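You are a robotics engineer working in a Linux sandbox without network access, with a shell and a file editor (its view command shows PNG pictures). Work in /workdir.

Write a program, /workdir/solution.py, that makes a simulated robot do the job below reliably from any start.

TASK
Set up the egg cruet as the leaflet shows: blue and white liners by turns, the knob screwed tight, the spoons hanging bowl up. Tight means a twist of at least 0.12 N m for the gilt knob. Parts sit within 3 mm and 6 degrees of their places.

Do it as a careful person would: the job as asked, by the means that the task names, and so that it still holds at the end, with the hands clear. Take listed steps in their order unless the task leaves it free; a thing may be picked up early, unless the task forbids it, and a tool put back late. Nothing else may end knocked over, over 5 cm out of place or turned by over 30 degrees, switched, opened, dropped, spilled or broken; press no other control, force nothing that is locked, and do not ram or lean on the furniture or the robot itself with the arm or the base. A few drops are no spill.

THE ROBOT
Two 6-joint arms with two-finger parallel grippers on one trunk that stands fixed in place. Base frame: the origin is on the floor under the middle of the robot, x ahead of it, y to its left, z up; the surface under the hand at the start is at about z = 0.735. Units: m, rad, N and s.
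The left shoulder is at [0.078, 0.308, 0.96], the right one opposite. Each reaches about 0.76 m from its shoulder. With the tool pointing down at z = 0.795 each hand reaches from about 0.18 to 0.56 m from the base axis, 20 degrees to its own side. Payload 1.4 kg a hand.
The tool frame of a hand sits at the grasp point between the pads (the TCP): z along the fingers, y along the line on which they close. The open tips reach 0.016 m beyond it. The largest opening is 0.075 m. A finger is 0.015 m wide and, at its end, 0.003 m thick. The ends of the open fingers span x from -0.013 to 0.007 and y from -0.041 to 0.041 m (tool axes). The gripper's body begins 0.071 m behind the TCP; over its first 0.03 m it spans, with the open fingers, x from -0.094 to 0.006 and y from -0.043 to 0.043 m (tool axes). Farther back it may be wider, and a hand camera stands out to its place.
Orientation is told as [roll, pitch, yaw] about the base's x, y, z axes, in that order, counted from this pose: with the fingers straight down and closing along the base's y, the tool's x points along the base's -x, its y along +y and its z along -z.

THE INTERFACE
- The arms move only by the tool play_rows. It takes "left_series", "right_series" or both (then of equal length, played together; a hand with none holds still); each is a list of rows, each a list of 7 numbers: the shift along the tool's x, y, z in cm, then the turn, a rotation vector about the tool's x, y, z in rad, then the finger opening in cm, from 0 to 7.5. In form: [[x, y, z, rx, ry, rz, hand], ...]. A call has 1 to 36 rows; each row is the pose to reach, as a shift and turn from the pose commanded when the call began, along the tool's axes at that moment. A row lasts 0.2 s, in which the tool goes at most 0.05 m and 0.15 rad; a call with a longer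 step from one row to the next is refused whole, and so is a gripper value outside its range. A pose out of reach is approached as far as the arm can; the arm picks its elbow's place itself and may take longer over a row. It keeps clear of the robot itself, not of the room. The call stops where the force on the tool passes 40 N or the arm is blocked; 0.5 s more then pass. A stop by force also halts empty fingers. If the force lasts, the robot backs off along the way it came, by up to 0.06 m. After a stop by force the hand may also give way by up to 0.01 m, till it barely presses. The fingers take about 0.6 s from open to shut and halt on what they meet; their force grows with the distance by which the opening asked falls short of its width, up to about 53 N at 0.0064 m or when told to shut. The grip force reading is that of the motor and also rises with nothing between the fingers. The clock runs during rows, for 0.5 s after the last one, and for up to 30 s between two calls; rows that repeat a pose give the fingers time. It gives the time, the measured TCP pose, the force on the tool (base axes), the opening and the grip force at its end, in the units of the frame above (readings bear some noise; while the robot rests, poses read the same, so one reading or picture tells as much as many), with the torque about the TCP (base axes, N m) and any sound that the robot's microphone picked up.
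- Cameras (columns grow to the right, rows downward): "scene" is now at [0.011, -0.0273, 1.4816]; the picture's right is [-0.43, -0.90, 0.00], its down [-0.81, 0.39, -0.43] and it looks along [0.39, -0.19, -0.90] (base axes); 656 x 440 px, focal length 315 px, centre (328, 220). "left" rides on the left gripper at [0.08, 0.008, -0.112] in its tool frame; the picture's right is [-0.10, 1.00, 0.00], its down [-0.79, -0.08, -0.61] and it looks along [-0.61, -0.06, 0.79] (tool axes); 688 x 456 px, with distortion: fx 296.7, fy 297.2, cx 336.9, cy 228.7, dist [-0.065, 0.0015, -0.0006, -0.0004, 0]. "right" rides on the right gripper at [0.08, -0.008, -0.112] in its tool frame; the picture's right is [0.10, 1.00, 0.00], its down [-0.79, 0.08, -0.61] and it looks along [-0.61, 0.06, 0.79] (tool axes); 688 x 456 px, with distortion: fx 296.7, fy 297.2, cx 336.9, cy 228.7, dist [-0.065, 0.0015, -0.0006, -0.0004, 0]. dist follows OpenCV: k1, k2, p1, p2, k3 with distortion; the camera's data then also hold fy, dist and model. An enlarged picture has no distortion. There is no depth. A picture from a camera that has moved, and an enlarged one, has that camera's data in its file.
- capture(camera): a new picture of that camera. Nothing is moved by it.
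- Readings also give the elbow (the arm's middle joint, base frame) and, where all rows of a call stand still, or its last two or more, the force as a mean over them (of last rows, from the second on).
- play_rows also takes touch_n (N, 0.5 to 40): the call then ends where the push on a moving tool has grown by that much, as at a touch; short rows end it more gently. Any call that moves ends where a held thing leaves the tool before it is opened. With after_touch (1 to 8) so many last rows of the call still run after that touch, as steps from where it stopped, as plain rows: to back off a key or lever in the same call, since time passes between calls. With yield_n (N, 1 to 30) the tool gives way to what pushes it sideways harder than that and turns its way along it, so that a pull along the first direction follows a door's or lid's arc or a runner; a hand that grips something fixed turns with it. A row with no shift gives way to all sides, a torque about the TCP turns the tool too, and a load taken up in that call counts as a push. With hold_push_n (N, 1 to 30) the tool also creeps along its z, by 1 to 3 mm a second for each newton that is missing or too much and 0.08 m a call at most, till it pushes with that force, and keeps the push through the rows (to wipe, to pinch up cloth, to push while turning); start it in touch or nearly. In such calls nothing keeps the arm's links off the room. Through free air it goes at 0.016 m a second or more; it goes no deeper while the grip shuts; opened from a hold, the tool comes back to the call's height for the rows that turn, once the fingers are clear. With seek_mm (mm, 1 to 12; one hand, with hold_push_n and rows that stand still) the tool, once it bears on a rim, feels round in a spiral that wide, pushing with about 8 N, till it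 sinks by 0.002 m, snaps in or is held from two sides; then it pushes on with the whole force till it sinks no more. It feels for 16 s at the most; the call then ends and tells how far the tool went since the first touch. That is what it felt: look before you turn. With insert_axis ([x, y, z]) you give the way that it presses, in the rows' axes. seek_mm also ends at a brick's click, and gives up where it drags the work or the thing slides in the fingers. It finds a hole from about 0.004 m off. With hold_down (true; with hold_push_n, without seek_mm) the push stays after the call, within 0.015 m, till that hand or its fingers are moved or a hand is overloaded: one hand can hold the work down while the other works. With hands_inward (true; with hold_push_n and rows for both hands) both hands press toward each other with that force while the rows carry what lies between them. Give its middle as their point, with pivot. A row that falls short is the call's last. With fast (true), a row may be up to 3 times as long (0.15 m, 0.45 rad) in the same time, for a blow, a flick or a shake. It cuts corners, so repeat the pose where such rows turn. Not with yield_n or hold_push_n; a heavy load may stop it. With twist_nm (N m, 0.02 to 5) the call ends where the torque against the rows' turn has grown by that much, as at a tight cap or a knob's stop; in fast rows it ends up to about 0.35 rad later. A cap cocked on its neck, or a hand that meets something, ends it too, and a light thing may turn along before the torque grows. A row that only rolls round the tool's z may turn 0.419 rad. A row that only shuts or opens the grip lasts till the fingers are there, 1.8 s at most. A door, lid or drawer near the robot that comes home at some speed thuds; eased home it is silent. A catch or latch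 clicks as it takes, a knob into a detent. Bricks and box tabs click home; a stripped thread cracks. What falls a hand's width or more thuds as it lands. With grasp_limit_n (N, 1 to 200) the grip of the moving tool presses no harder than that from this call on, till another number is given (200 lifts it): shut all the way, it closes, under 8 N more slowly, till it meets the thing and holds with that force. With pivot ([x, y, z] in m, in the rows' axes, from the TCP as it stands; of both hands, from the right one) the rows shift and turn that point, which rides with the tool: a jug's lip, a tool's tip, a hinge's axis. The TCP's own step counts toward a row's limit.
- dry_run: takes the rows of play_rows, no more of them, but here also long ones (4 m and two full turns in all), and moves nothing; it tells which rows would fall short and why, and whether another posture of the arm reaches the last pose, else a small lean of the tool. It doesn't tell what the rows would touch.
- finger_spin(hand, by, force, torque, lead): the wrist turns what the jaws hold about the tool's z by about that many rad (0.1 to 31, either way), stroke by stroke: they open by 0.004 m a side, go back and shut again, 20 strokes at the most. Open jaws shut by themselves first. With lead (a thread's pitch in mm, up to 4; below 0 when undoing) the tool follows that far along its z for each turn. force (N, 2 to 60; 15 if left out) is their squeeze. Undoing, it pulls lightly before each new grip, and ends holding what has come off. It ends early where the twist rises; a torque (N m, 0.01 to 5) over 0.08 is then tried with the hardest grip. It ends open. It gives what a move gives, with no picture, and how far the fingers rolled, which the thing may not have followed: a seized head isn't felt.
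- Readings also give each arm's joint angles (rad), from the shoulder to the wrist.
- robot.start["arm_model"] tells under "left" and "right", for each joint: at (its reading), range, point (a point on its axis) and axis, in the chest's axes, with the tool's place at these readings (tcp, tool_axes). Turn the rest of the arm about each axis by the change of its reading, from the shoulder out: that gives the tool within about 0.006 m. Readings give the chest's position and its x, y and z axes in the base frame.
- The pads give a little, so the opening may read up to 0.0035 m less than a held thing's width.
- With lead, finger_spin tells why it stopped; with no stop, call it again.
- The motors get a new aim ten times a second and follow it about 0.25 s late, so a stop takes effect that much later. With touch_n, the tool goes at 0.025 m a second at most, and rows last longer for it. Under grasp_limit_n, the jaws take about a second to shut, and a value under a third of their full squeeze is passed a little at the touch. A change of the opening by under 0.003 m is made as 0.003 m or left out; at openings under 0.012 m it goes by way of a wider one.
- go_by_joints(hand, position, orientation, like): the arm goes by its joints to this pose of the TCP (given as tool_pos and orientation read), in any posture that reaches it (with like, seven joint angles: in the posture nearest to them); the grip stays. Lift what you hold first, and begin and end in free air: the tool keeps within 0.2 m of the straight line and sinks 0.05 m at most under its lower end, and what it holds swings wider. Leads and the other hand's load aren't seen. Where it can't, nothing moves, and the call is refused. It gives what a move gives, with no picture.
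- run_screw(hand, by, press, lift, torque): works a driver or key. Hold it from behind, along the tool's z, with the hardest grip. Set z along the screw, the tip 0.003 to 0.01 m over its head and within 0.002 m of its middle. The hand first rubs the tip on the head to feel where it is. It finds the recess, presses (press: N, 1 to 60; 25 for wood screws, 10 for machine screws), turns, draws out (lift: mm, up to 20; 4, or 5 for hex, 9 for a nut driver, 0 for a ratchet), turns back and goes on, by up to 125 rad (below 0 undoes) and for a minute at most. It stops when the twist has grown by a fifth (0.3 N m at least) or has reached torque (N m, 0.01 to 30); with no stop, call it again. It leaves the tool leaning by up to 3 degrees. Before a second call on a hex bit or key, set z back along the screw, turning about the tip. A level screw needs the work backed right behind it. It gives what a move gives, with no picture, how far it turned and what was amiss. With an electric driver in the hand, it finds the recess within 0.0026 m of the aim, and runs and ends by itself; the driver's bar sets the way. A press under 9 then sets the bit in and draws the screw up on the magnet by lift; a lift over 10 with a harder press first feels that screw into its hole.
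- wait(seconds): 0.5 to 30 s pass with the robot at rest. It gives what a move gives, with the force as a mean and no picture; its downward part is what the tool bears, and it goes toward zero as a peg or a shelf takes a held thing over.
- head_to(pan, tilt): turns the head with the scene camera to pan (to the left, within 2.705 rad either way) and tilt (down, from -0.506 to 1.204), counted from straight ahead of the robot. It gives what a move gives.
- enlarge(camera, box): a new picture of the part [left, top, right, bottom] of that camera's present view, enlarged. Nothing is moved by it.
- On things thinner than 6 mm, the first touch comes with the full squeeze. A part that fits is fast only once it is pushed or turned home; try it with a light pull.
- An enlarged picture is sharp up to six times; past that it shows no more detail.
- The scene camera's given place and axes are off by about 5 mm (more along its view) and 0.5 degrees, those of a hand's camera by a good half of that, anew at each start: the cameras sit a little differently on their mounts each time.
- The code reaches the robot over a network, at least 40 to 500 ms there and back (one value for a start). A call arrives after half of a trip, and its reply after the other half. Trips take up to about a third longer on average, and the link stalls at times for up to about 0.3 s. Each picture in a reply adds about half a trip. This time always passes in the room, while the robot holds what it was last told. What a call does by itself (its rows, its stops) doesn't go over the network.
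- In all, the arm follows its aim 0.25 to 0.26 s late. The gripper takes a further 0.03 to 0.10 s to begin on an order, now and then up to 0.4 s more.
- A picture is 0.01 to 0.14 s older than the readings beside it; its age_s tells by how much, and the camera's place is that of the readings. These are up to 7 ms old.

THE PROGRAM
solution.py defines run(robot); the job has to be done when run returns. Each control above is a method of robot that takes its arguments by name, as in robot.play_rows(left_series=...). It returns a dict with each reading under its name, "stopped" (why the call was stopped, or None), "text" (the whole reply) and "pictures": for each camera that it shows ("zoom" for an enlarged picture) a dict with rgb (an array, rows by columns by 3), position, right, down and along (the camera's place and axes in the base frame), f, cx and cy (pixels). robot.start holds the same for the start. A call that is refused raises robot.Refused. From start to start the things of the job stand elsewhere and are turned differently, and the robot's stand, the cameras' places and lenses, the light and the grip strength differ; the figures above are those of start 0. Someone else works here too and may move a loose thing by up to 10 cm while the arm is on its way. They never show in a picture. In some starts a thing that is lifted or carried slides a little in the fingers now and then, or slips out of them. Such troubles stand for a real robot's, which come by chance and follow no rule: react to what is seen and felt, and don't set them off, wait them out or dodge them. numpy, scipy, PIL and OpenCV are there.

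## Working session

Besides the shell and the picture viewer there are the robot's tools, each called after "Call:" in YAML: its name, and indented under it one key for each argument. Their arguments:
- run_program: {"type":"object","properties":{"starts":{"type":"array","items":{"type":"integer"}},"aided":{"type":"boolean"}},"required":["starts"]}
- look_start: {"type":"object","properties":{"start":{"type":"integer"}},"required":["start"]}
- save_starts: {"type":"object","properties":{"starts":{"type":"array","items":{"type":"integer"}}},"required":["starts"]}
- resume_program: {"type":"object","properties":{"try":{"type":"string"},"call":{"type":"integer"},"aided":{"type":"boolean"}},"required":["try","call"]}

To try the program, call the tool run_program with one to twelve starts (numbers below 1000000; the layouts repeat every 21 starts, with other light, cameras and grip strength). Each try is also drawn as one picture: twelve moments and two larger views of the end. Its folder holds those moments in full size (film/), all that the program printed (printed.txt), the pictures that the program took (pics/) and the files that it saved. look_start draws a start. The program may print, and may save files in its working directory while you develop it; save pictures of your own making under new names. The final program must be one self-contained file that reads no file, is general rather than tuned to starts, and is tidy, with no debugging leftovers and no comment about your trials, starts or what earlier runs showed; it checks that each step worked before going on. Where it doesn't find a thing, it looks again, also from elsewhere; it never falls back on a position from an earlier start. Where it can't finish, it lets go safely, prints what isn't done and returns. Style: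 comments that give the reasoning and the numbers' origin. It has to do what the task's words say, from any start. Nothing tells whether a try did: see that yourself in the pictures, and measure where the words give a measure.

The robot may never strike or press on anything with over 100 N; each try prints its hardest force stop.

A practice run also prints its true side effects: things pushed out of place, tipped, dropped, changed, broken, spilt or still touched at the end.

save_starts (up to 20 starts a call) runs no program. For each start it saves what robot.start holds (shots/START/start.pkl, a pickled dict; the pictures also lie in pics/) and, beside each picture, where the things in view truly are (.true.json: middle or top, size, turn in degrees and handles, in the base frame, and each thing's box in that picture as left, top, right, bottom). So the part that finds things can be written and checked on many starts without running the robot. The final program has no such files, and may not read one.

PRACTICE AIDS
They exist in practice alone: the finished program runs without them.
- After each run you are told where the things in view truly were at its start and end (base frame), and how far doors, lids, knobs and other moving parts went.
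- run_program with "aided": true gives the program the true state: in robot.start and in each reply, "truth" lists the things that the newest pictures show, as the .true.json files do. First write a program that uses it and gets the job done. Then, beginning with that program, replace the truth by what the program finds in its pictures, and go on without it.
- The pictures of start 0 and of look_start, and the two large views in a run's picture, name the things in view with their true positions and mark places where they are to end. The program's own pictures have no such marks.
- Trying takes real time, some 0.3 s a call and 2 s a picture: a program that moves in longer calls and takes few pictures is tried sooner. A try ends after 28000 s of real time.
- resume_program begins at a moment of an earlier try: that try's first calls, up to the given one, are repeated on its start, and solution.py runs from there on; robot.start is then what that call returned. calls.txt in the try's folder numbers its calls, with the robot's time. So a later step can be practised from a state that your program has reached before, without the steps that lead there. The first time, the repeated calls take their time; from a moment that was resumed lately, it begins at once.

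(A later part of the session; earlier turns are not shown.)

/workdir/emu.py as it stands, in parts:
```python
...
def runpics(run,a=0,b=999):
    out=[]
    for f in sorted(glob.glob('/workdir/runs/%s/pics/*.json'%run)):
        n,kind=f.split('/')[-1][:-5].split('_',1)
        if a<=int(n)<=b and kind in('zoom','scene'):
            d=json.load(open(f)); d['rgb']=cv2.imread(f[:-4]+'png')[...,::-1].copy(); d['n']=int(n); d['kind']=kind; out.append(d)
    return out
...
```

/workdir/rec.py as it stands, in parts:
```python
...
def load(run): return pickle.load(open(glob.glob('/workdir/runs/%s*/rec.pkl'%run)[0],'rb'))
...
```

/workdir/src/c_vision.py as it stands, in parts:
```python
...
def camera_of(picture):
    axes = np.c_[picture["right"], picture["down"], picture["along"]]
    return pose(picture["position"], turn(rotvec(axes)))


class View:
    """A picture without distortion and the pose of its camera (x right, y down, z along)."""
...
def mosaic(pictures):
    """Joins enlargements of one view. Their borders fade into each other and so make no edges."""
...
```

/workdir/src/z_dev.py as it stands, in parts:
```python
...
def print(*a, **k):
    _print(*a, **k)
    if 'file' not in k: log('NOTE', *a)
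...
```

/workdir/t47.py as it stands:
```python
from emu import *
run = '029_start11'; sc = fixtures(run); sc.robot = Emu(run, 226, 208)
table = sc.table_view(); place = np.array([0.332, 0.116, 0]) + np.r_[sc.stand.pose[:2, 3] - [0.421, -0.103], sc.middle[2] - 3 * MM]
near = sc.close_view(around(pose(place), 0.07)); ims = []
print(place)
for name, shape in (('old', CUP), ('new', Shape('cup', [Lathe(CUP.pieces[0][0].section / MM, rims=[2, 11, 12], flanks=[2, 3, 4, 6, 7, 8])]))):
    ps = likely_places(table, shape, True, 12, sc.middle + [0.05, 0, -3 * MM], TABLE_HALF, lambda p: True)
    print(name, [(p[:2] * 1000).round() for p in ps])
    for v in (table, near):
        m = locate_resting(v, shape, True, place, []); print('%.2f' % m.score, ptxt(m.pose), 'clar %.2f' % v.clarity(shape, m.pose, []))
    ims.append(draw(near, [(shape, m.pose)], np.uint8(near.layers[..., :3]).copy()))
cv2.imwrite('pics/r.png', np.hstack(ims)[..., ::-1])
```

```bash
cd /workdir && cat src/c_vision.py; ls runs/029_start11; grep -v "^\[.*\]   " runs/029_start11/log.txt | tail -50 | cut -c1-220
```

```text
# ---------------------------------------------------------------- finding shapes in pictures

def camera_of(picture):
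    axes = np.c_[picture["right"], picture["down"], picture["along"]]
    return pose(picture["position"], turn(rotvec(axes)))


class View:
    """A picture without distortion and the pose of its camera (x right, y down, z along)."""

    BINS = 16  # directions of an edge that the coarse search tells apart

    def __init__(self, picture, camera):
        self.camera, self.f = camera, picture["f"]
        self.centre = np.array([picture["cx"], picture["cy"]]) - 0.5
        self.size = np.array(picture["rgb"].shape[1::-1])
        rgb = cv2.GaussianBlur(picture["rgb"].astype(np.float32), (0, 0), 0.8)
        r, g, b = cv2.split(rgb)
        # Gilt swallows blue, whatever it mirrors; so does wood, but that is redder.
        gilt = np.maximum(0.55 * (g - b - 0.7 * np.maximum(r - g, 0)) / (g + b + 20), -0.02)
        self.layers = np.dstack([rgb, cv2.GaussianBlur(gilt, (0, 0), 0.8)])
        self.maps = {}

    def pixels(self, points):
        seen = carry(inv(self.camera), points)
        return self.centre + self.f * seen[..., :2] / np.maximum(seen[..., 2:], 0.01)

    def pixels_per_metre(self, point):
        return self.f / max(carry(inv(self.camera), point)[2], 0.01)

    def on_level(self, pixels, z):
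        """Where the pixels' rays meet the level z."""
        slopes = (np.atleast_2d(pixels) - self.centre) / self.f
        rays = np.c_[slopes, np.ones(len(slopes))] @ self.camera[:3, :3].T
        return self.camera[:3, 3] + rays * (z - self.camera[2, 3]) / rays[:, 2:]

    def colours(self, pixels):
        return cv2.remap(self.layers, np.float32(pixels), None, cv2.INTER_LINEAR,
                         borderMode=cv2.BORDER_REPLICATE)

    @staticmethod
    def strength(change, brightness, tint):
        """How clear an edge is, from the layers' change over two pixels outward. The factors
        make a faint but sure edge of either kind come out near 0.1."""
        if tint == GILT:
            return -4.5 * change[..., 3]
        size = np.sqrt(np.einsum("...i,...i", change[..., :3], change[..., :3]) / 3)
        if tint == DARK:
            size = size * (change[..., :3].max(-1) > 0)
        return size / (brightness + 20)

    def edge_map(self, tint, slack):
        """For each direction and pixel, in percent: is there such an edge within `slack` pixels? Speckle
        and glitter have edges everywhere, so half of the neighbourhood's mean is taken off."""
        if (tint, slack) not in self.maps:
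            dx, dy = (cv2.Sobel(self.layers, -1, *order, scale=0.25) for order in ((1, 0), (0, 1)))
            brightness = cv2.blur(self.layers[..., 1], (9, 9))
            count = self.BINS // 2 if tint == PLAIN else self.BINS
            raw = [self.strength(np.float32(np.cos(a)) * dx + np.float32(np.sin(a)) * dy,
                                 brightness, tint)
                   for a in np.arange(count) * 2 * np.pi / self.BINS]
            maps = []
            for k, across in enumerate(raw):
                clear = np.maximum(across - np.abs(raw[(k + self.BINS // 4) % count]), 0)
                clear = cv2.dilate(clear / (clear + 0.1), np.ones((2 * slack + 1,) * 2))
                maps.append(clear - 0.5 * cv2.blur(clear, (8 * slack + 9,) * 2))
            self.maps[tint, slack] = np.int8(np.round(100 * np.array(maps)))
        return self.maps[tint, slack]

    def nearest_edges(self, pixels, normals, tints, reach):
        """Searches `reach` pixels either way along each normal. Gives the distance to the best
        edge there, near ones being preferred, and its strength."""
        step = max(0.5, reach / 16)
        offsets = np.arange(-np.ceil(reach / step) - 1, np.ceil(reach / step) + 2) * step
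        line, wide = pixels[:, None] + offsets[:, None] * normals[:, None], max(1, step)
        outer, inner = (self.colours(line + s * wide * normals[:, None]) for s in (1, -1))
        brightness = outer[..., :3].mean((1, 2))[:, None]
        edge = np.zeros(line.shape[:2])
        for tint in np.unique(tints):
            rows = tints == tint
            edge[rows] = self.strength((outer - inner)[rows], brightness[rows], tint)
        before, here, after = edge[:, :-2], edge[:, 1:-1], edge[:, 2:]
        peaks = np.where((here > before) & (here >= after), np.maximum(here, 0), 0)
        best = np.argmax(peaks / (peaks + 0.2) * np.exp(-0.7 * (offsets[1:-1] / reach) ** 2), 1)
        before, here, after, peaks = (v[np.arange(len(best)), best]
                                      for v in (before, here, after, peaks))
        between = 0.5 * (before - after) / np.minimum(before - 2 * here + after, -1e-9)
        return offsets[1:-1][best] + step * np.clip(between, -0.5, 0.5), peaks

    def outline(self, shape, T, others=(), spacing=2.0 * MM):
        """The shape's edge points that are in sight (in its own frame), their outward normals in
        the picture, and their tints. `others` are (solid, pose) pairs that may hide them."""
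        eye, found = self.camera[:3, 3], []
        for solid, place in shape.at(T):
            points, runs, outs = solid.edges(carry(inv(place), eye), spacing)
            outs = outs @ inv(place)[:3, :3]
            found.append(np.c_[carry(place, points), runs @ place[:3, :3].T,
                               outs / np.linalg.norm(outs, axis=1, keepdims=True),
                               np.full(len(points), solid.tint)])
        found = np.vstack(found)
        pixels = self.pixels(found[:, :3])
        found = found[np.all((pixels > 3) & (pixels < self.size - 4), axis=1)]
        lifted = found[:, :3] + 0.7 * MM * found[:, 6:9]  # off the surface, or it would hide itself
        found = found[~self.covered(lifted, shape.at(T) + list(others))]
        points, runs, outs, tints = np.split(found, [3, 6, 9], axis=1)
        pixels = self.pixels(points)
        normals = (self.pixels(points + 1e-4 * runs) - pixels)[:, ::-1] * [1, -1]
        normals /= np.linalg.norm(normals, axis=1, keepdims=True) + 1e-12
        normals[np.sum(normals * (self.pixels(points + 1e-4 * outs) - pixels), 1) < 0] *= -1
        return carry(inv(T), points), normals, tints[:, 0].astype(int)

    def covered(self, points, others):
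        """Which of the points are hidden by any of the (solid, pose) pairs."""
        hidden = np.zeros(len(points), bool)
        for solid, place in others:
            hidden |= solid.hides(carry(inv(place), points), carry(inv(place), self.camera[:3, 3]))
        return hidden

    def clarity(self, shape, T, others):
        """How well the picture's edges run along the shape's outline (1 at best), in the direction where
        they do so least. Speckle has edges in all directions, and a table's edge in one only."""
        points, normals, _ = self.outline(shape, T, others)
        dx, dy = (cv2.Sobel(self.layers[..., :3], -1, *order, scale=0.25) for order in ((1, 0), (0, 1)))
        column, row = np.round(self.pixels(carry(T, points))).astype(int).T
        xx, xy, yy, brightness = (cv2.GaussianBlur(image.mean(2), (0, 0), 1.5)[row, column]
                                  for image in (dx * dx, dx * dy, dy * dy, self.layers[..., :3]))
        x, y = normals.T
        agreement = ((xx - yy) * (x * x - y * y) + 4 * xy * x * y) / (xx + yy + (0.03 * (brightness + 20)) ** 2)
        return eigvalsh((normals.T * agreement) @ normals, normals.T @ normals + 2 * np.eye(2))[0]

    def gilt_cover(self, points):
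        """The area that the points cover on gilt, less that which they cover elsewhere."""
        cell = 2 * MM * self.pixels_per_metre(points.mean(0))
        cells = np.unique(np.round(self.pixels(points) / cell), axis=0)
        return np.sign(self.colours(cells[None] * cell)[0, :, 3] - 0.06).sum() * (cell / self.f) ** 2

    def scan(self, shape, T, shifts, stride, others=()):
        """A coarse score for the shape at T moved by each of the shifts, which lie stride apart."""
        points, normals, tints = self.outline(shape, T, others, spacing=4 * MM)
        if len(points) < 8:
            return np.zeros(len(shifts))
        chosen = np.unique(np.linspace(0, len(points) - 1, 120).astype(int))
        points, normals, tints = points[chosen], normals[chosen], tints[chosen]
        seen = (np.float32(carry(inv(self.camera) @ T, points)).T[:, None]
                + np.float32(shifts @ self.camera[:3, :3]).T[..., None])
        column, row = (np.clip(seen[i] / seen[2] * np.float32(self.f) + np.float32(self.centre[i])
                               + 0.5, 0, self.size[i] - 1).astype(np.int32) for i in (0, 1))
        bins = np.round(np.arctan2(*normals.T[::-1]) * self.BINS / (2 * np.pi)).astype(int)
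        slack = 2 ** int(np.log2(max(0.6 * stride * self.pixels_per_metre(T[:3, 3]), 1)))
        total = 0
        for tint in np.unique(tints):
            maps, own = self.edge_map(tint, slack), tints == tint
            total = total + maps[bins[own] % len(maps), row[:, own], column[:, own]].sum(1)
        return total / (100 * len(points))


Match = namedtuple("Match", "pose score doubt")  # score: 0 to 1; doubt: the pose's covariance


def doubt(shift, tilt, axes=np.eye(3), lever=np.zeros(3)):
    """The covariance of a pose from its spreads along and about the given axes. The turns are
    about a point from which `lever` leads to the pose's origin."""
    spread = np.kron(np.eye(2), axes) * np.r_[np.broadcast_to(shift, 3), np.broadcast_to(tilt, 3)]
    spread[:3] += np.cross(spread[3:].T, lever).T
    return spread @ spread.T


def fit(sights, shape, T, reach, expected, spread):
    """Moves the shape from T till its edges lie on those in the pictures. `sights` are pairs of a
    view and the solids that may hide the shape in it. The search starts `reach` (m) wide and
    narrows; what the pictures leave open is settled by the expected pose and its covariance."""
    prior, rounds = inv(spread), max(0, int(np.ceil(np.log(reach / shape.grain) / np.log(1.5))))
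    for round_, reach in enumerate(reach / 1.5 ** np.minimum(np.arange(rounds + 2), rounds)):
        if round_ % 3 == 0:
            outlines = [view.outline(shape, T, others) for view, others in sights]
        slopes, gaps, weights, widths, scores = [], [], [], [], []
        for (view, _), (points, normals, tints) in zip(sights, outlines):
            if len(points) < 8:
                continue
            points = carry(T, points)
            pixels, seen = view.pixels(points), carry(inv(view.camera), points)
            width = max(1.5, reach * view.f / seen[:, 2].mean())
            gap, strength = view.nearest_edges(pixels, normals, tints, width)
            push = np.c_[normals, -np.sum(normals * seen[:, :2], 1) / seen[:, 2]]
            push = (push * view.f / seen[:, 2:]) @ view.camera[:3, :3].T
            slopes.append(np.c_[push, np.cross(points - T[:3, 3], push)])
            gaps.append(gap)
            weights.append(strength ** 2 / (strength ** 2 + 0.06 ** 2))
            widths.append(np.full(len(gap), 0.4 * width))
            scores.append(weights[-1] * (np.abs(gap) < 0.7 * width))
        if not slopes:
            return Match(T, 0.0, spread)
        slope, gap, weight, width = map(np.concatenate, (slopes, gaps, weights, widths))
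        change, off = np.zeros(6), difference(expected, T)
        for _ in range(3):  # neighbouring points err alike, so each counts as a quarter only
            trust = 0.25 * weight / (width ** 2 + (gap - slope @ change) ** 2)
            normal = slope.T @ (slope * trust[:, None]) + prior
            change = np.linalg.solve(normal, slope.T @ (trust * gap) + prior @ off)
        T = nudged(T, change)
    scores = np.concatenate(scores)  # a handful of points may match anything
    return Match(T, float(scores.sum() / max(len(scores), 30)), inv(normal))


def peaks_of(places, scores, count, apart):
    """The indices of the best scores whose places are at least `apart` from each other."""
    chosen, scores = [], np.array(scores, float)
    while len(chosen) < count and scores.max(initial=0) > 0:
        chosen.append(int(np.argmax(scores)))
        scores[np.linalg.norm(places - places[chosen[-1]], axis=1) < apart] = 0
    return chosen


def lattice(stride, *half_widths):
    axes = [np.arange(-int(half / stride), int(half / stride) + 1) * stride for half in half_widths]
    return np.stack(np.meshgrid(*axes), -1).reshape(-1, len(axes))


def locate_from(sights, shape, guesses, window, spread, tries=3):
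    """The best match of the shape near any of the guessed poses; window holds the half widths of
    the search along x, y and z."""
    stride = max(1.5 * MM, max(window) / 20)
    shifts = lattice(stride, *window)
    scores = [sum(view.scan(shape, T, shifts, stride, others) for view, others in sights) for T in guesses]
    best = Match(guesses[0], 0.0, spread)
    starts = [(row[k], shifted(T, shifts[k])) for T, row in zip(guesses, scores)
              for k in peaks_of(shifts, row, tries, 2.5 * stride)]
    for _, T in sorted(starts, key=lambda start: -start[0])[:tries]:
        best = max(best, fit(sights, shape, T, 1.5 * stride, T, spread), key=lambda match: match.score)
    return best


def locate(view, shape, guesses, window, spread, others=(), tries=3):
    return locate_from([(view, others)], shape, guesses, window, spread, tries)


def tied(sights, shape, T, window):
    """Pictures from several places of a hand disagree by some mm. Searches each for the shape, which
    stays turned as at T. Gives the sights with their cameras shifted till they agree, and that pose."""
    places = [locate(view, shape, [T], window, doubt(3 * MM, 0.002), others).pose[:3, 3] for view, others in sights]
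    middle, sights = np.mean(places, 0), [(copy(view), others) for view, others in sights]
    for (view, _), place in zip(sights, places):
        view.camera = shifted(view.camera, middle - place)
    return sights, pose(middle, T[:3, :3])


def locate_part(view, shape, guesses, window, spread, others=(), tries=3):
    """As locate, with a second search for what a first one may miss: the turn of the ring's small holes."""
    match = locate(view, shape, guesses, window, spread, others, tries)
    if shape is not RING:
        return match
    guesses = match.pose @ spun(np.arange(-30, 30, 3) * DEG)
    return max(match, locate(view, shape, guesses, [3 * MM] * 3, spread, others, tries),
               key=lambda option: option.score)


def fit_across(first, second, shape, T, spread):
    """One picture tells little of a thing's distance and of its lean along the line of sight. A second
    one from the side is searched for just these two. Then the thing is fitted to both."""
    middle = carry(T, shape.middle)
    ray = unit(middle - first[0].camera[:3, 3])
    shifts = lattice(0.5 * MM, 20 * MM, 2 * MM) @ [ray, T[:3, 2]]
    leans = [swung(T, middle, a * DEG * unit(np.cross(ray, T[:3, 2]))) for a in range(-40, 41)]
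    scores = np.array([second[0].scan(shape, lean, shifts, 0.5 * MM, second[1]) for lean in leans])
    i, j = np.unravel_index(np.argmax(scores), scores.shape)
    T = shifted(leans[i], shifts[j])
    return fit([first, second], shape, T, 0.8 * MM, T, spread)._replace(score=scores.max())


def mosaic(pictures):
    """Joins enlargements of one view. Their borders fade into each other and so make no edges."""
    f = min(p["f"] for p in pictures)
    corners = np.array([(np.array([[0, 0], p["rgb"].shape[1::-1]]) - [p["cx"], p["cy"]]) * f / p["f"]
                        for p in pictures])
    centre = -corners[:, 0].min(0)
    size = tuple(np.ceil(corners[:, 1].max(0) + centre).astype(int))
    total = 0
    for p, (corner, _) in zip(pictures, corners):
        rows, columns = (np.minimum(np.arange(n), np.arange(n)[::-1]) + 1e-2 for n in p["rgb"].shape[:2])
        weight = np.float32(np.outer(rows, columns))[..., None]
        scale = f / p["f"]
        place = np.c_[scale * np.eye(2), corner + centre + 0.5 * scale - 0.5]
        total = total + cv2.warpAffine(np.dstack([p["rgb"] * weight, weight]), place, size)
    return dict(pictures[0], rgb=total[..., :3] / (total[..., 3:] + 1e-9), f=f,
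                cx=centre[0], cy=centre[1])
calls.txt
film
film.png
lag.pkl
log.txt
pics
printed.txt
rec.pkl
solution.py
[ 90   336] TAKE cup left cost 0.12 [295.2 256.9 744.3] t0.3 y-0 turn -15 pitch 0 -> [351.7 -56.4 760. ] t0.0 y0 seat
[ 94   343] LEFT -0.1
[103   361] LEFT 2.8
[106   365] ENTER cup ok [-0.1  0.3  0.5] [   1.3   -0.7 -135.1] firm 0.62 play 0.0
[112   378] SURVEY missing {} new 
[112   379] TAKE cup left cost 0.11 [384.8 164.1 744.2] t0.2 y-0 turn -15 pitch 0 -> [419.1 -17.  760. ] t0.0 y0 seat
[116   385] LEFT 1.6
[124   401] LEFT 3.0
[127   405] ENTER cup ok [ 0.3 -0.1  1.1] [ 0.6  0.3 59.5] firm 0.79 play 0.0
[132   416] SURVEY missing {} new 
[132   416] TAKE cup right cost 0.17 [ 581.  -198.   742.8] t0.3 y0 turn 15 pitch 20 -> [ 352.1 -134.4  760. ] t0.0 y0 seat
[136   424] LEFT -1.3
[144   440] LEFT 1.2
[147   444] ENTER cup ok [ 1.1  0.2 -0.6] [ 0.5 -0.5 28.6] firm 0.65 play 0.0
[152   453] SURVEY missing {} new 
[152   454] TAKE cup right cost 0.13 [334.6  74.8 743.2] t0.1 y-0 turn 15 pitch 10 -> [486.8 -55.7 760. ] t0.0 y0 seat
[154   461] NOTE Trying again: the cup is not where it was.
[163   479] SURVEY missing {} new cup[329.1   8.7 743.7] t0.1 y-0
[163   479] TAKE cup right cost 0.13 [ 292.1 -327.5  743.6] t0.1 y-0 turn -60 pitch 10 -> [486.8 -55.7 760. ] t0.0 y0 seat
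[167   485] LEFT 0.0
[177   503] LEFT 5.2
[180   508] NOTE Trying again: the cup does not sit as it should.
[196   541] SURVEY missing {} new cup[446.4 -46.  746.1] t19.0 y90
[196   542] TAKE cup left cost 4.50 [446.4 -46.  746.1] t19.0 y90 turn -120 pitch 0 -> [319.4 125.  744. ] t0.0 y0 RELAY
[200   550] LEFT 1.7
[202   558] NOTE put down
[205   564] LEFT 6.9
[226   617] SURVEY missing {} new cup[162.2 132.7 762. ] t75.7 y0
[226   617] TAKE inspect left cost 0 x turn 0 pitch 0
[232   633] NOTE Trying again: the cup is not where it seemed to be.
[255   680] SURVEY missing {} new cup[163.   41.5 760. ] t75.7 y0
[255   680] TAKE inspect left cost 0 x turn 0 pitch 0
[261   694] NOTE Trying again: the cup is not where it seemed to be.
[283   736] SURVEY missing {} new cup[163.3  -4.6 759.4] t75.7 y0
[283   736] TAKE inspect left cost 0 x turn 0 pitch 0
[286   742] NOTE Trying again: the right arm has not got as far as it should.
[295   755] SURVEY missing {} new 
[295   755] TAKE inspect left cost 0 x turn 0 pitch 0
[298   762] NOTE Trying again: the right arm has not got as far as it should.
[305   775] SURVEY missing {} new 
[305   775] TAKE inspect left cost 0 x turn 0 pitch 0
[308   783] NOTE Trying again: the right arm has not got as far as it should.
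[315   794] SURVEY missing {} new 
[315   794] TAKE inspect left cost 0 x turn 0 pitch 0
[318   802] NOTE Trying again: the right arm has not got as far as it should.
[322   805] NOTE Trying again: the right arm has not got as far as it should.
[329   815] NOTE Not finished: the right arm has not got as far as it should.
[329   815] NOTE Not in place: 3 x cup, 3 x blue liner, 3 x white liner, 1 x ring, 1 x knob, 6 x spoon
[329   815] NOTE The knob is not screwed tight.
[329   815] END
```

```bash
cd /workdir && ls runs/029_start11/pics | grep png | tr '\n' ' '; python - <<'E'
import json,glob
for f in sorted(glob.glob('runs/029_start11/pics/2[0-4]*.json')):
    d=json.load(open(f)); print(f[-14:], round(d['f']), [round(v,2) for v in d['position']], round(d['cx']), round(d['cy']))
E
cat dev.py
```

```text
000_left.png 000_right.png 000_scene.png 006_scene.png 007_zoom.png 008_zoom.png 009_zoom.png 010_zoom.png 011_zoom.png 012_zoom.png 013_zoom.png 014_zoom.png 015_zoom.png 016_zoom.png 017_zoom.png 018_zoom.png 020_zoom.png 021_zoom.png 022_zoom.png 023_zoom.png 024_zoom.png 025_zoom.png 026_zoom.png 027_zoom.png 028_zoom.png 029_zoom.png 030_zoom.png 031_zoom.png 033_zoom.png 034_zoom.png 035_zoom.png 036_zoom.png 037_zoom.png 038_zoom.png 039_zoom.png 040_zoom.png 041_zoom.png 043_zoom.png 044_zoom.png 045_zoom.png 046_zoom.png 048_zoom.png 050_zoom.png 051_zoom.png 052_zoom.png 054_zoom.png 055_zoom.png 056_zoom.png 057_zoom.png 059_zoom.png 060_zoom.png 061_zoom.png 063_zoom.png 064_zoom.png 065_zoom.png 066_zoom.png 069_zoom.png 071_zoom.png 074_zoom.png 077_zoom.png 080_zoom.png 081_zoom.png 082_zoom.png 083_zoom.png 084_zoom.png 085_zoom.png 087_zoom.png 088_zoom.png 091_zoom.png 093_zoom.png 096_zoom.png 098_zoom.png 101_zoom.png 102_zoom.png 103_zoom.png 104_zoom.png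 105_zoom.png 106_zoom.png 107_zoom.png 108_zoom.png 111_zoom.png 118_zoom.png 121_zoom.png 128_zoom.png 132_zoom.png 133_zoom.png 134_zoom.png 135_zoom.png 137_zoom.png 144_zoom.png 147_zoom.png 152_zoom.png 155_zoom.png 156_zoom.png 157_zoom.png 158_zoom.png 160_zoom.png 167_zoom.png 170_zoom.png 175_zoom.png 178_zoom.png 179_zoom.png 180_zoom.png 181_zoom.png 183_zoom.png 188_zoom.png 189_zoom.png 190_zoom.png 191_zoom.png 192_zoom.png 193_zoom.png 196_zoom.png 202_zoom.png 204_zoom.png 212_zoom.png 217_zoom.png 218_zoom.png 219_zoom.png 220_zoom.png 221_zoom.png 222_zoom.png 223_zoom.png 224_zoom.png 225_zoom.png 226_zoom.png 227_zoom.png 228_zoom.png 229_zoom.png 232_zoom.png 238_zoom.png 244_zoom.png 245_zoom.png 246_zoom.png 247_zoom.png 248_zoom.png 249_zoom.png 250_zoom.png 251_zoom.png 253_zoom.png 254_zoom.png 255_zoom.png 256_zoom.png 257_zoom.png 258_zoom.png 259_zoom.png 260_zoom.png 261_zoom.png 262_zoom.png 264_zoom.png 267_zoom.png 269_zoom.png 273_zoom.png 274_zoom.png 275_zoom.png 276_zoom.png 277_zoom.png 279_zoom.png 280_zoom.png 281_zoom.png 282_zoom.png 283_zoom.png 284_zoom.png 285_zoom.png 286_zoom.png 287_zoom.png 288_zoom.png 289_zoom.png 290_zoom.png 291_zoom.png 292_zoom.png 293_zoom.png 295_zoom.png 298_zoom.png 300_zoom.png 304_zoom.png 305_zoom.png 306_zoom.png 307_zoom.png 308_zoom.png 309_zoom.png 310_zoom.png 312_zoom.png 313_zoom.png 314_zoom.png 315_zoom.png 316_zoom.png 317_zoom.png 318_zoom.png 319_zoom.png 320_zoom.png 321_zoom.png 322_zoom.png 323_zoom.png 325_zoom.png 333_zoom.png 334_zoom.png 335_zoom.png 336_zoom.png 338_zoom.png 344_zoom.png 345_zoom.png 346_zoom.png 347_zoom.png 349_zoom.png 354_zoom.png 355_zoom.png 356_zoom.png 357_zoom.png 360_zoom.png /202_zoom.json 456 [0.38, -0.04, 0.93] 360 381
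/204_zoom.json 469 [0.38, -0.03, 0.92] 354 391
/212_zoom.json 572 [0.38, -0.04, 0.94] 355 471
/217_zoom.json 718 [0.02, 0.0, 1.49] -47 198
/218_zoom.json 716 [0.02, 0.0, 1.49] 233 199
/219_zoom.json 716 [0.02, 0.0, 1.49] 540 199
/220_zoom.json 1686 [0.02, 0.0, 1.49] 128 191
/221_zoom.json 1753 [0.02, 0.0, 1.49] 241 277
/222_zoom.json 1753 [0.02, 0.0, 1.49] 265 235
/223_zoom.json 1753 [0.02, 0.0, 1.49] 307 121
/224_zoom.json 1753 [0.02, 0.0, 1.49] 975 536
/225_zoom.json 1753 [0.02, 0.0, 1.49] 764 -270
/226_zoom.json 1753 [0.02, 0.0, 1.49] 120 6
/227_zoom.json 1732 [0.02, 0.0, 1.49] 640 -256
/228_zoom.json 1737 [0.02, 0.0, 1.49] 549 -338
/229_zoom.json 1732 [0.02, 0.0, 1.49] 976 -285
/232_zoom.json 731 [0.37, 0.03, 0.92] 288 421
/238_zoom.json 788 [0.26, 0.18, 0.92] 332 311
/244_zoom.json 718 [0.02, 0.0, 1.49] -47 198
/245_zoom.json 716 [0.02, 0.0, 1.49] 233 199
/246_zoom.json 716 [0.02, 0.0, 1.49] 540 199
/247_zoom.json 1686 [0.02, 0.0, 1.49] 128 191
/248_zoom.json 1737 [0.02, 0.0, 1.49] 608 -16
/249_zoom.json 1732 [0.02, 0.0, 1.49] 295 107
import glob,pickle,json,time,sys
for f in sorted(glob.glob('/workdir/src/[a-x]_*.py')): exec(compile(open(f).read(),f,'exec'))
from vis import grid,loadpic
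np.set_printoptions(precision=4,suppress=True,linewidth=170)
def draw(view,items,im=None,k=1,col=(255,0,0),others=()):
    if im is None:
        im=np.clip(view.layers[...,:3],0,255).astype(np.uint8)
        if k!=1: im=cv2.resize(im,None,fx=k,fy=k,interpolation=cv2.INTER_CUBIC)
        im=np.ascontiguousarray(im)
    for shape,T in items:
        P,N,t=view.outline(shape,T,others)
        for p in (view.pixels(carry(T,P))+0.5)*k-0.5: cv2.circle(im,(int(round(p[0]*16)),int(round(p[1]*16))),12,col,-1,cv2.LINE_AA,4)
    return im
def crop(view,im,P,half,k=1,out=300):
    p=(view.pixels(P)+0.5)*k; h=int(half*view.pixels_per_metre(P)*k)
    return cv2.resize(cv2.getRectSubPix(im,(2*h,2*h),(float(p[0]),float(p[1]))),(out,out),interpolation=cv2.INTER_AREA if 2*h>out else cv2.INTER_CUBIC)
def ptxt(T): return '%s tilt %.1f yaw %.1f'%((T[:3,3]*1000).round(1),tilt_of(T)/DEG,yaw_of(T)/DEG)
```

View /workdir/runs/029_start11/film.png

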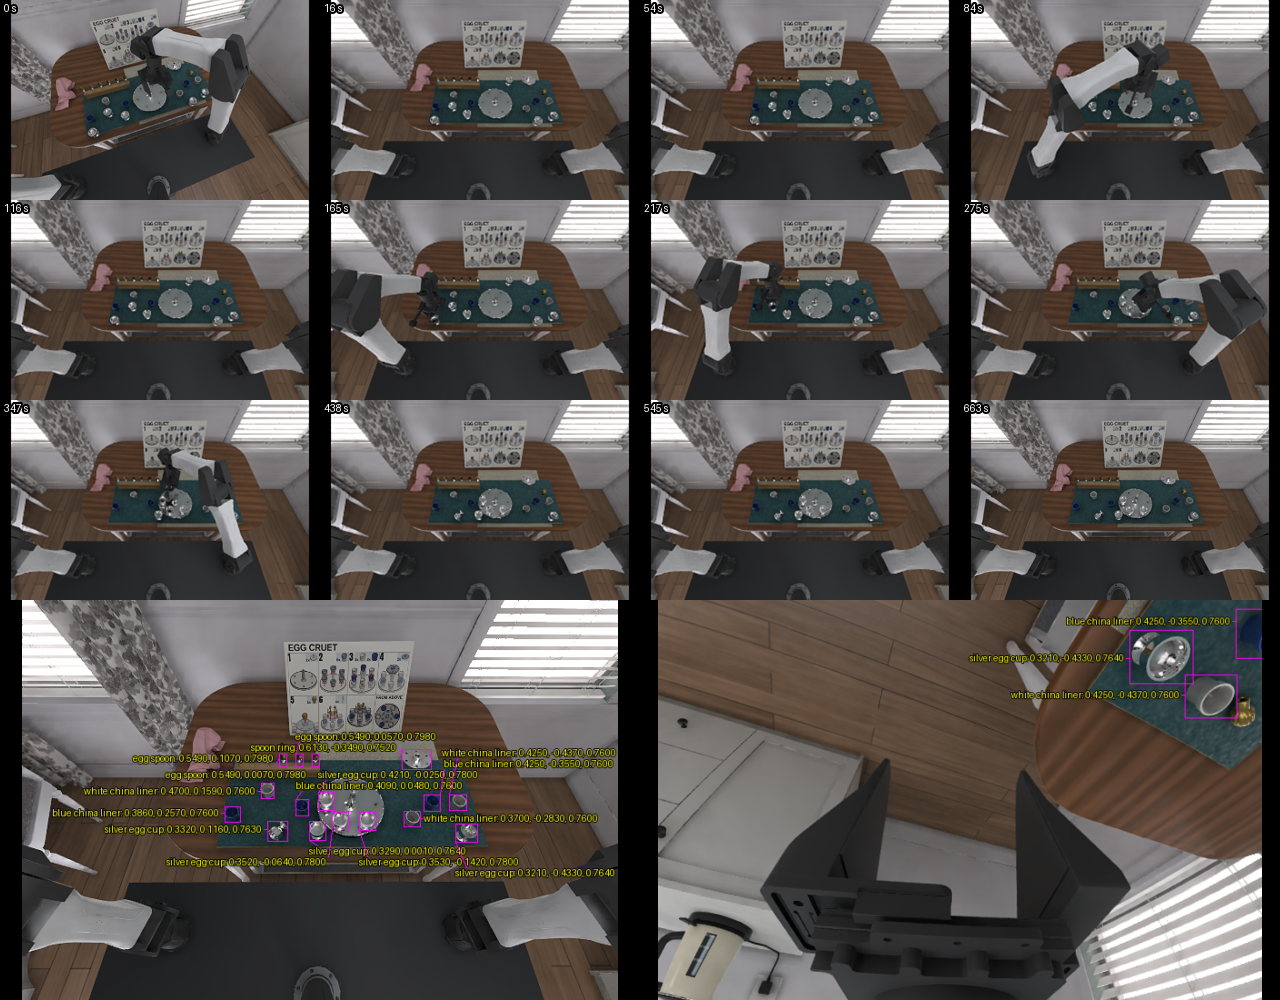

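```bash
cd /workdir && export OMP_NUM_THREADS=1 OPENBLAS_NUM_THREADS=1 && sed -i 's/Emu(run, 226, 208)/Emu(run, 262, 217)/' t47.py && python t47.py
```

```text
[0.3305 0.1239 0.7411]
old [array([ 447., -450.]), array([655.,  -2.]), array([415., -10.]), array([591., 328.]), array([335.,  10.]), array([ 323., -430.]), array([443., -18.]), array([ 391., -296.]), array([467., 160.]), array([ 427., -430.]), array([ 203., -374.]), array([ 763., -288.])]
0.59 [324.   93.3 760. ] tilt 82.2 yaw 90.6 clar 0.28
0.62 [329.5  93.5 759.4] tilt 81.8 yaw 90.7 clar 0.15
new [array([ 447., -450.]), array([335.,  10.]), array([427., -14.]), array([ 323., -430.]), array([ 391., -292.]), array([495., 176.]), array([455., -22.]), array([651.,  -2.]), array([ 451., -362.]), array([ 427., -430.]), array([ 339., -450.]), array([591., 328.])]
0.40 [324.   92.8 760.1] tilt 83.7 yaw 90.1 clar 0.07
0.52 [330.8  93.7 759.4] tilt 81.7 yaw 90.7 clar 0.02
```

View /workdir/pics/r.png

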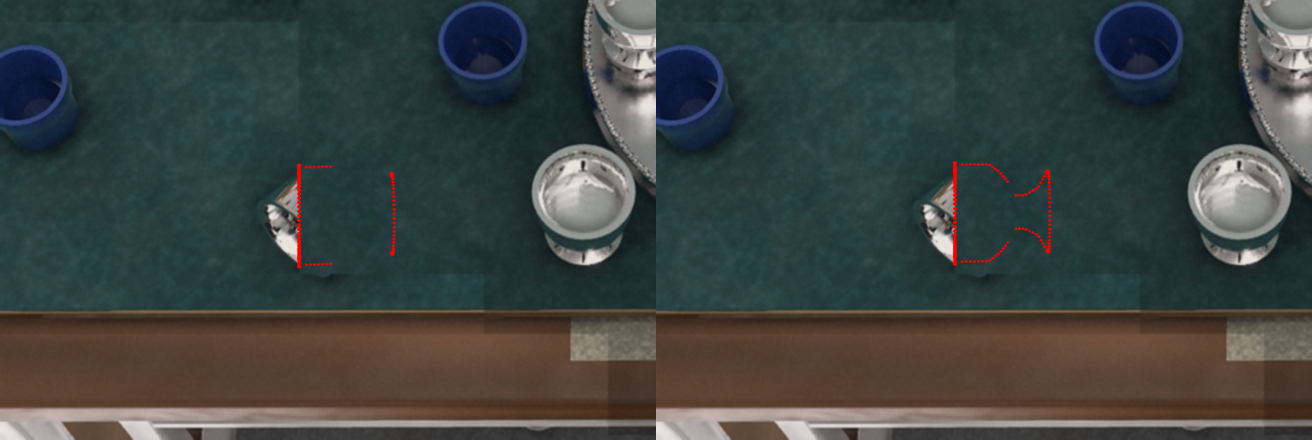

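```bash
cd /workdir && export OMP_NUM_THREADS=1 OPENBLAS_NUM_THREADS=1 && sed -i 's/Emu(run, 262, 217)/Emu(run, 323, 244)/' t47.py && python t47.py
```

```text
[0.3305 0.1239 0.7411]
old [array([ 447., -450.]), array([327., 122.]), array([655.,  -2.]), array([419., -10.]), array([591., 328.]), array([335.,  10.]), array([ 323., -430.]), array([467., 160.]), array([ 391., -296.]), array([ 427., -430.]), array([443., -18.]), array([ 767., -288.])]
0.48 [346.4 106.3 760. ] tilt 82.1 yaw 135.0 clar 0.39
0.46 [316.5 134.2 760.3] tilt 83.4 yaw -45.0 clar 0.18
new [array([ 447., -450.]), array([327., 122.]), array([335.,  10.]), array([427., -14.]), array([ 323., -430.]), array([651.,  -2.]), array([495., 176.]), array([ 391., -292.]), array([ 371., -276.]), array([407., 280.]), array([ 427., -430.]), array([591., 328.])]
0.49 [346.8 106.1 759.6] tilt 83.0 yaw 135.0 clar 0.42
0.50 [346.2 106.6 763.3] tilt 83.1 yaw 135.1 clar 0.45
```

View /workdir/pics/r.png

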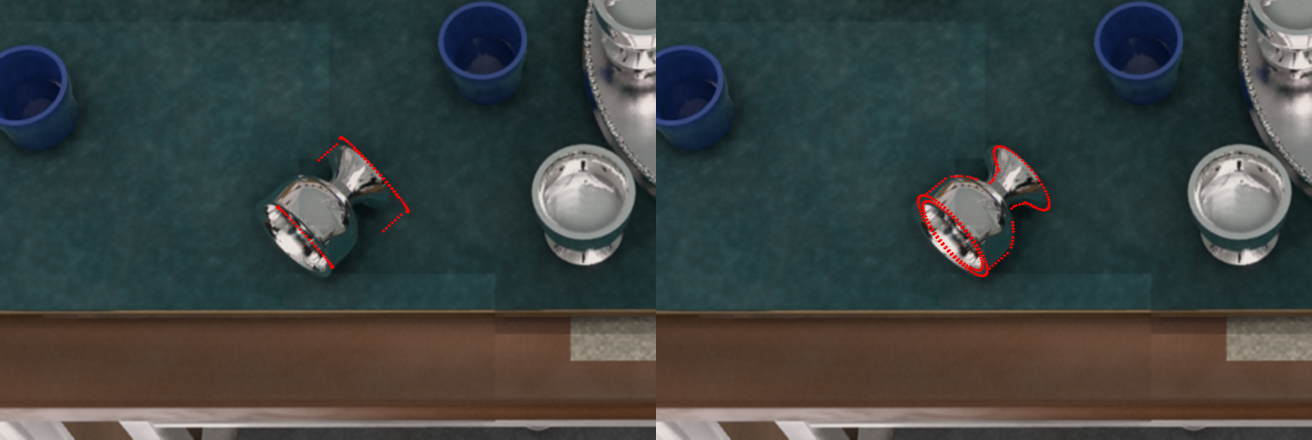

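```bash
cd /workdir && export OMP_NUM_THREADS=1 OPENBLAS_NUM_THREADS=1 && grep -h "slipped" runs/*/log.txt | head; python - <<'E'
from emu import *
run='029_start11'
P={p['n']:p for p in runpics(run,0,330) if p['position'][2]>1.3}
print([(n,round(p['f']),round(p['cx'])) for n,p in P.items() if p['f']<800 and p['kind']=='zoom'][:14])
ns=[n for n,p in P.items() if p['f']<800 and p['kind']=='zoom' and abs(p['cx']+47)<3]
a=mosaic([P[ns[1]+k] for k in range(3)]); b=mosaic([P[244+k] for k in range(3)])
A,B=View(a,camera_of(a)),View(b,camera_of(b))
d=np.abs(A.layers[...,:3]-B.layers[...,:3]).max(2)/(A.layers[...,:3].mean(2)+B.layers[...,:3].mean(2)+40)
print(np.percentile(d,[50,80,90,95]))
cv2.imwrite('pics/r.png',np.vstack([B.layers[...,2::-1],np.dstack([np.clip(d*1200,0,255)]*3)]))
E
```

```text
[129   179] NOTE Trying again: the knob has slipped out of the fingers.
[307   506] NOTE Trying again: the knob has slipped out of the fingers.
[ 87   126] NOTE Trying again: the cup has slipped out of the fingers.
[214   321] NOTE Trying again: the knob has slipped out of the fingers.
[1283  2336] NOTE Trying again: the ring has slipped out of the fingers.
[131   413] NOTE Trying again: the cup has slipped out of the fingers.
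[(8, 718, -47), (9, 716, 233), (10, 716, 540), (24, 718, -47), (25, 716, 233), (26, 716, 540), (63, 718, -47), (64, 716, 233), (65, 716, 540), (80, 718, -47), (81, 716, 233), (82, 716, 540), (84, 718, -47), (85, 716, 233)]
[0.0075 0.0142 0.0233 0.061 ][ WARN:0@3.218] global loadsave.cpp:1063 imwrite_ Unsupported depth image for selected encoder is fallbacked to CV_8U.
```

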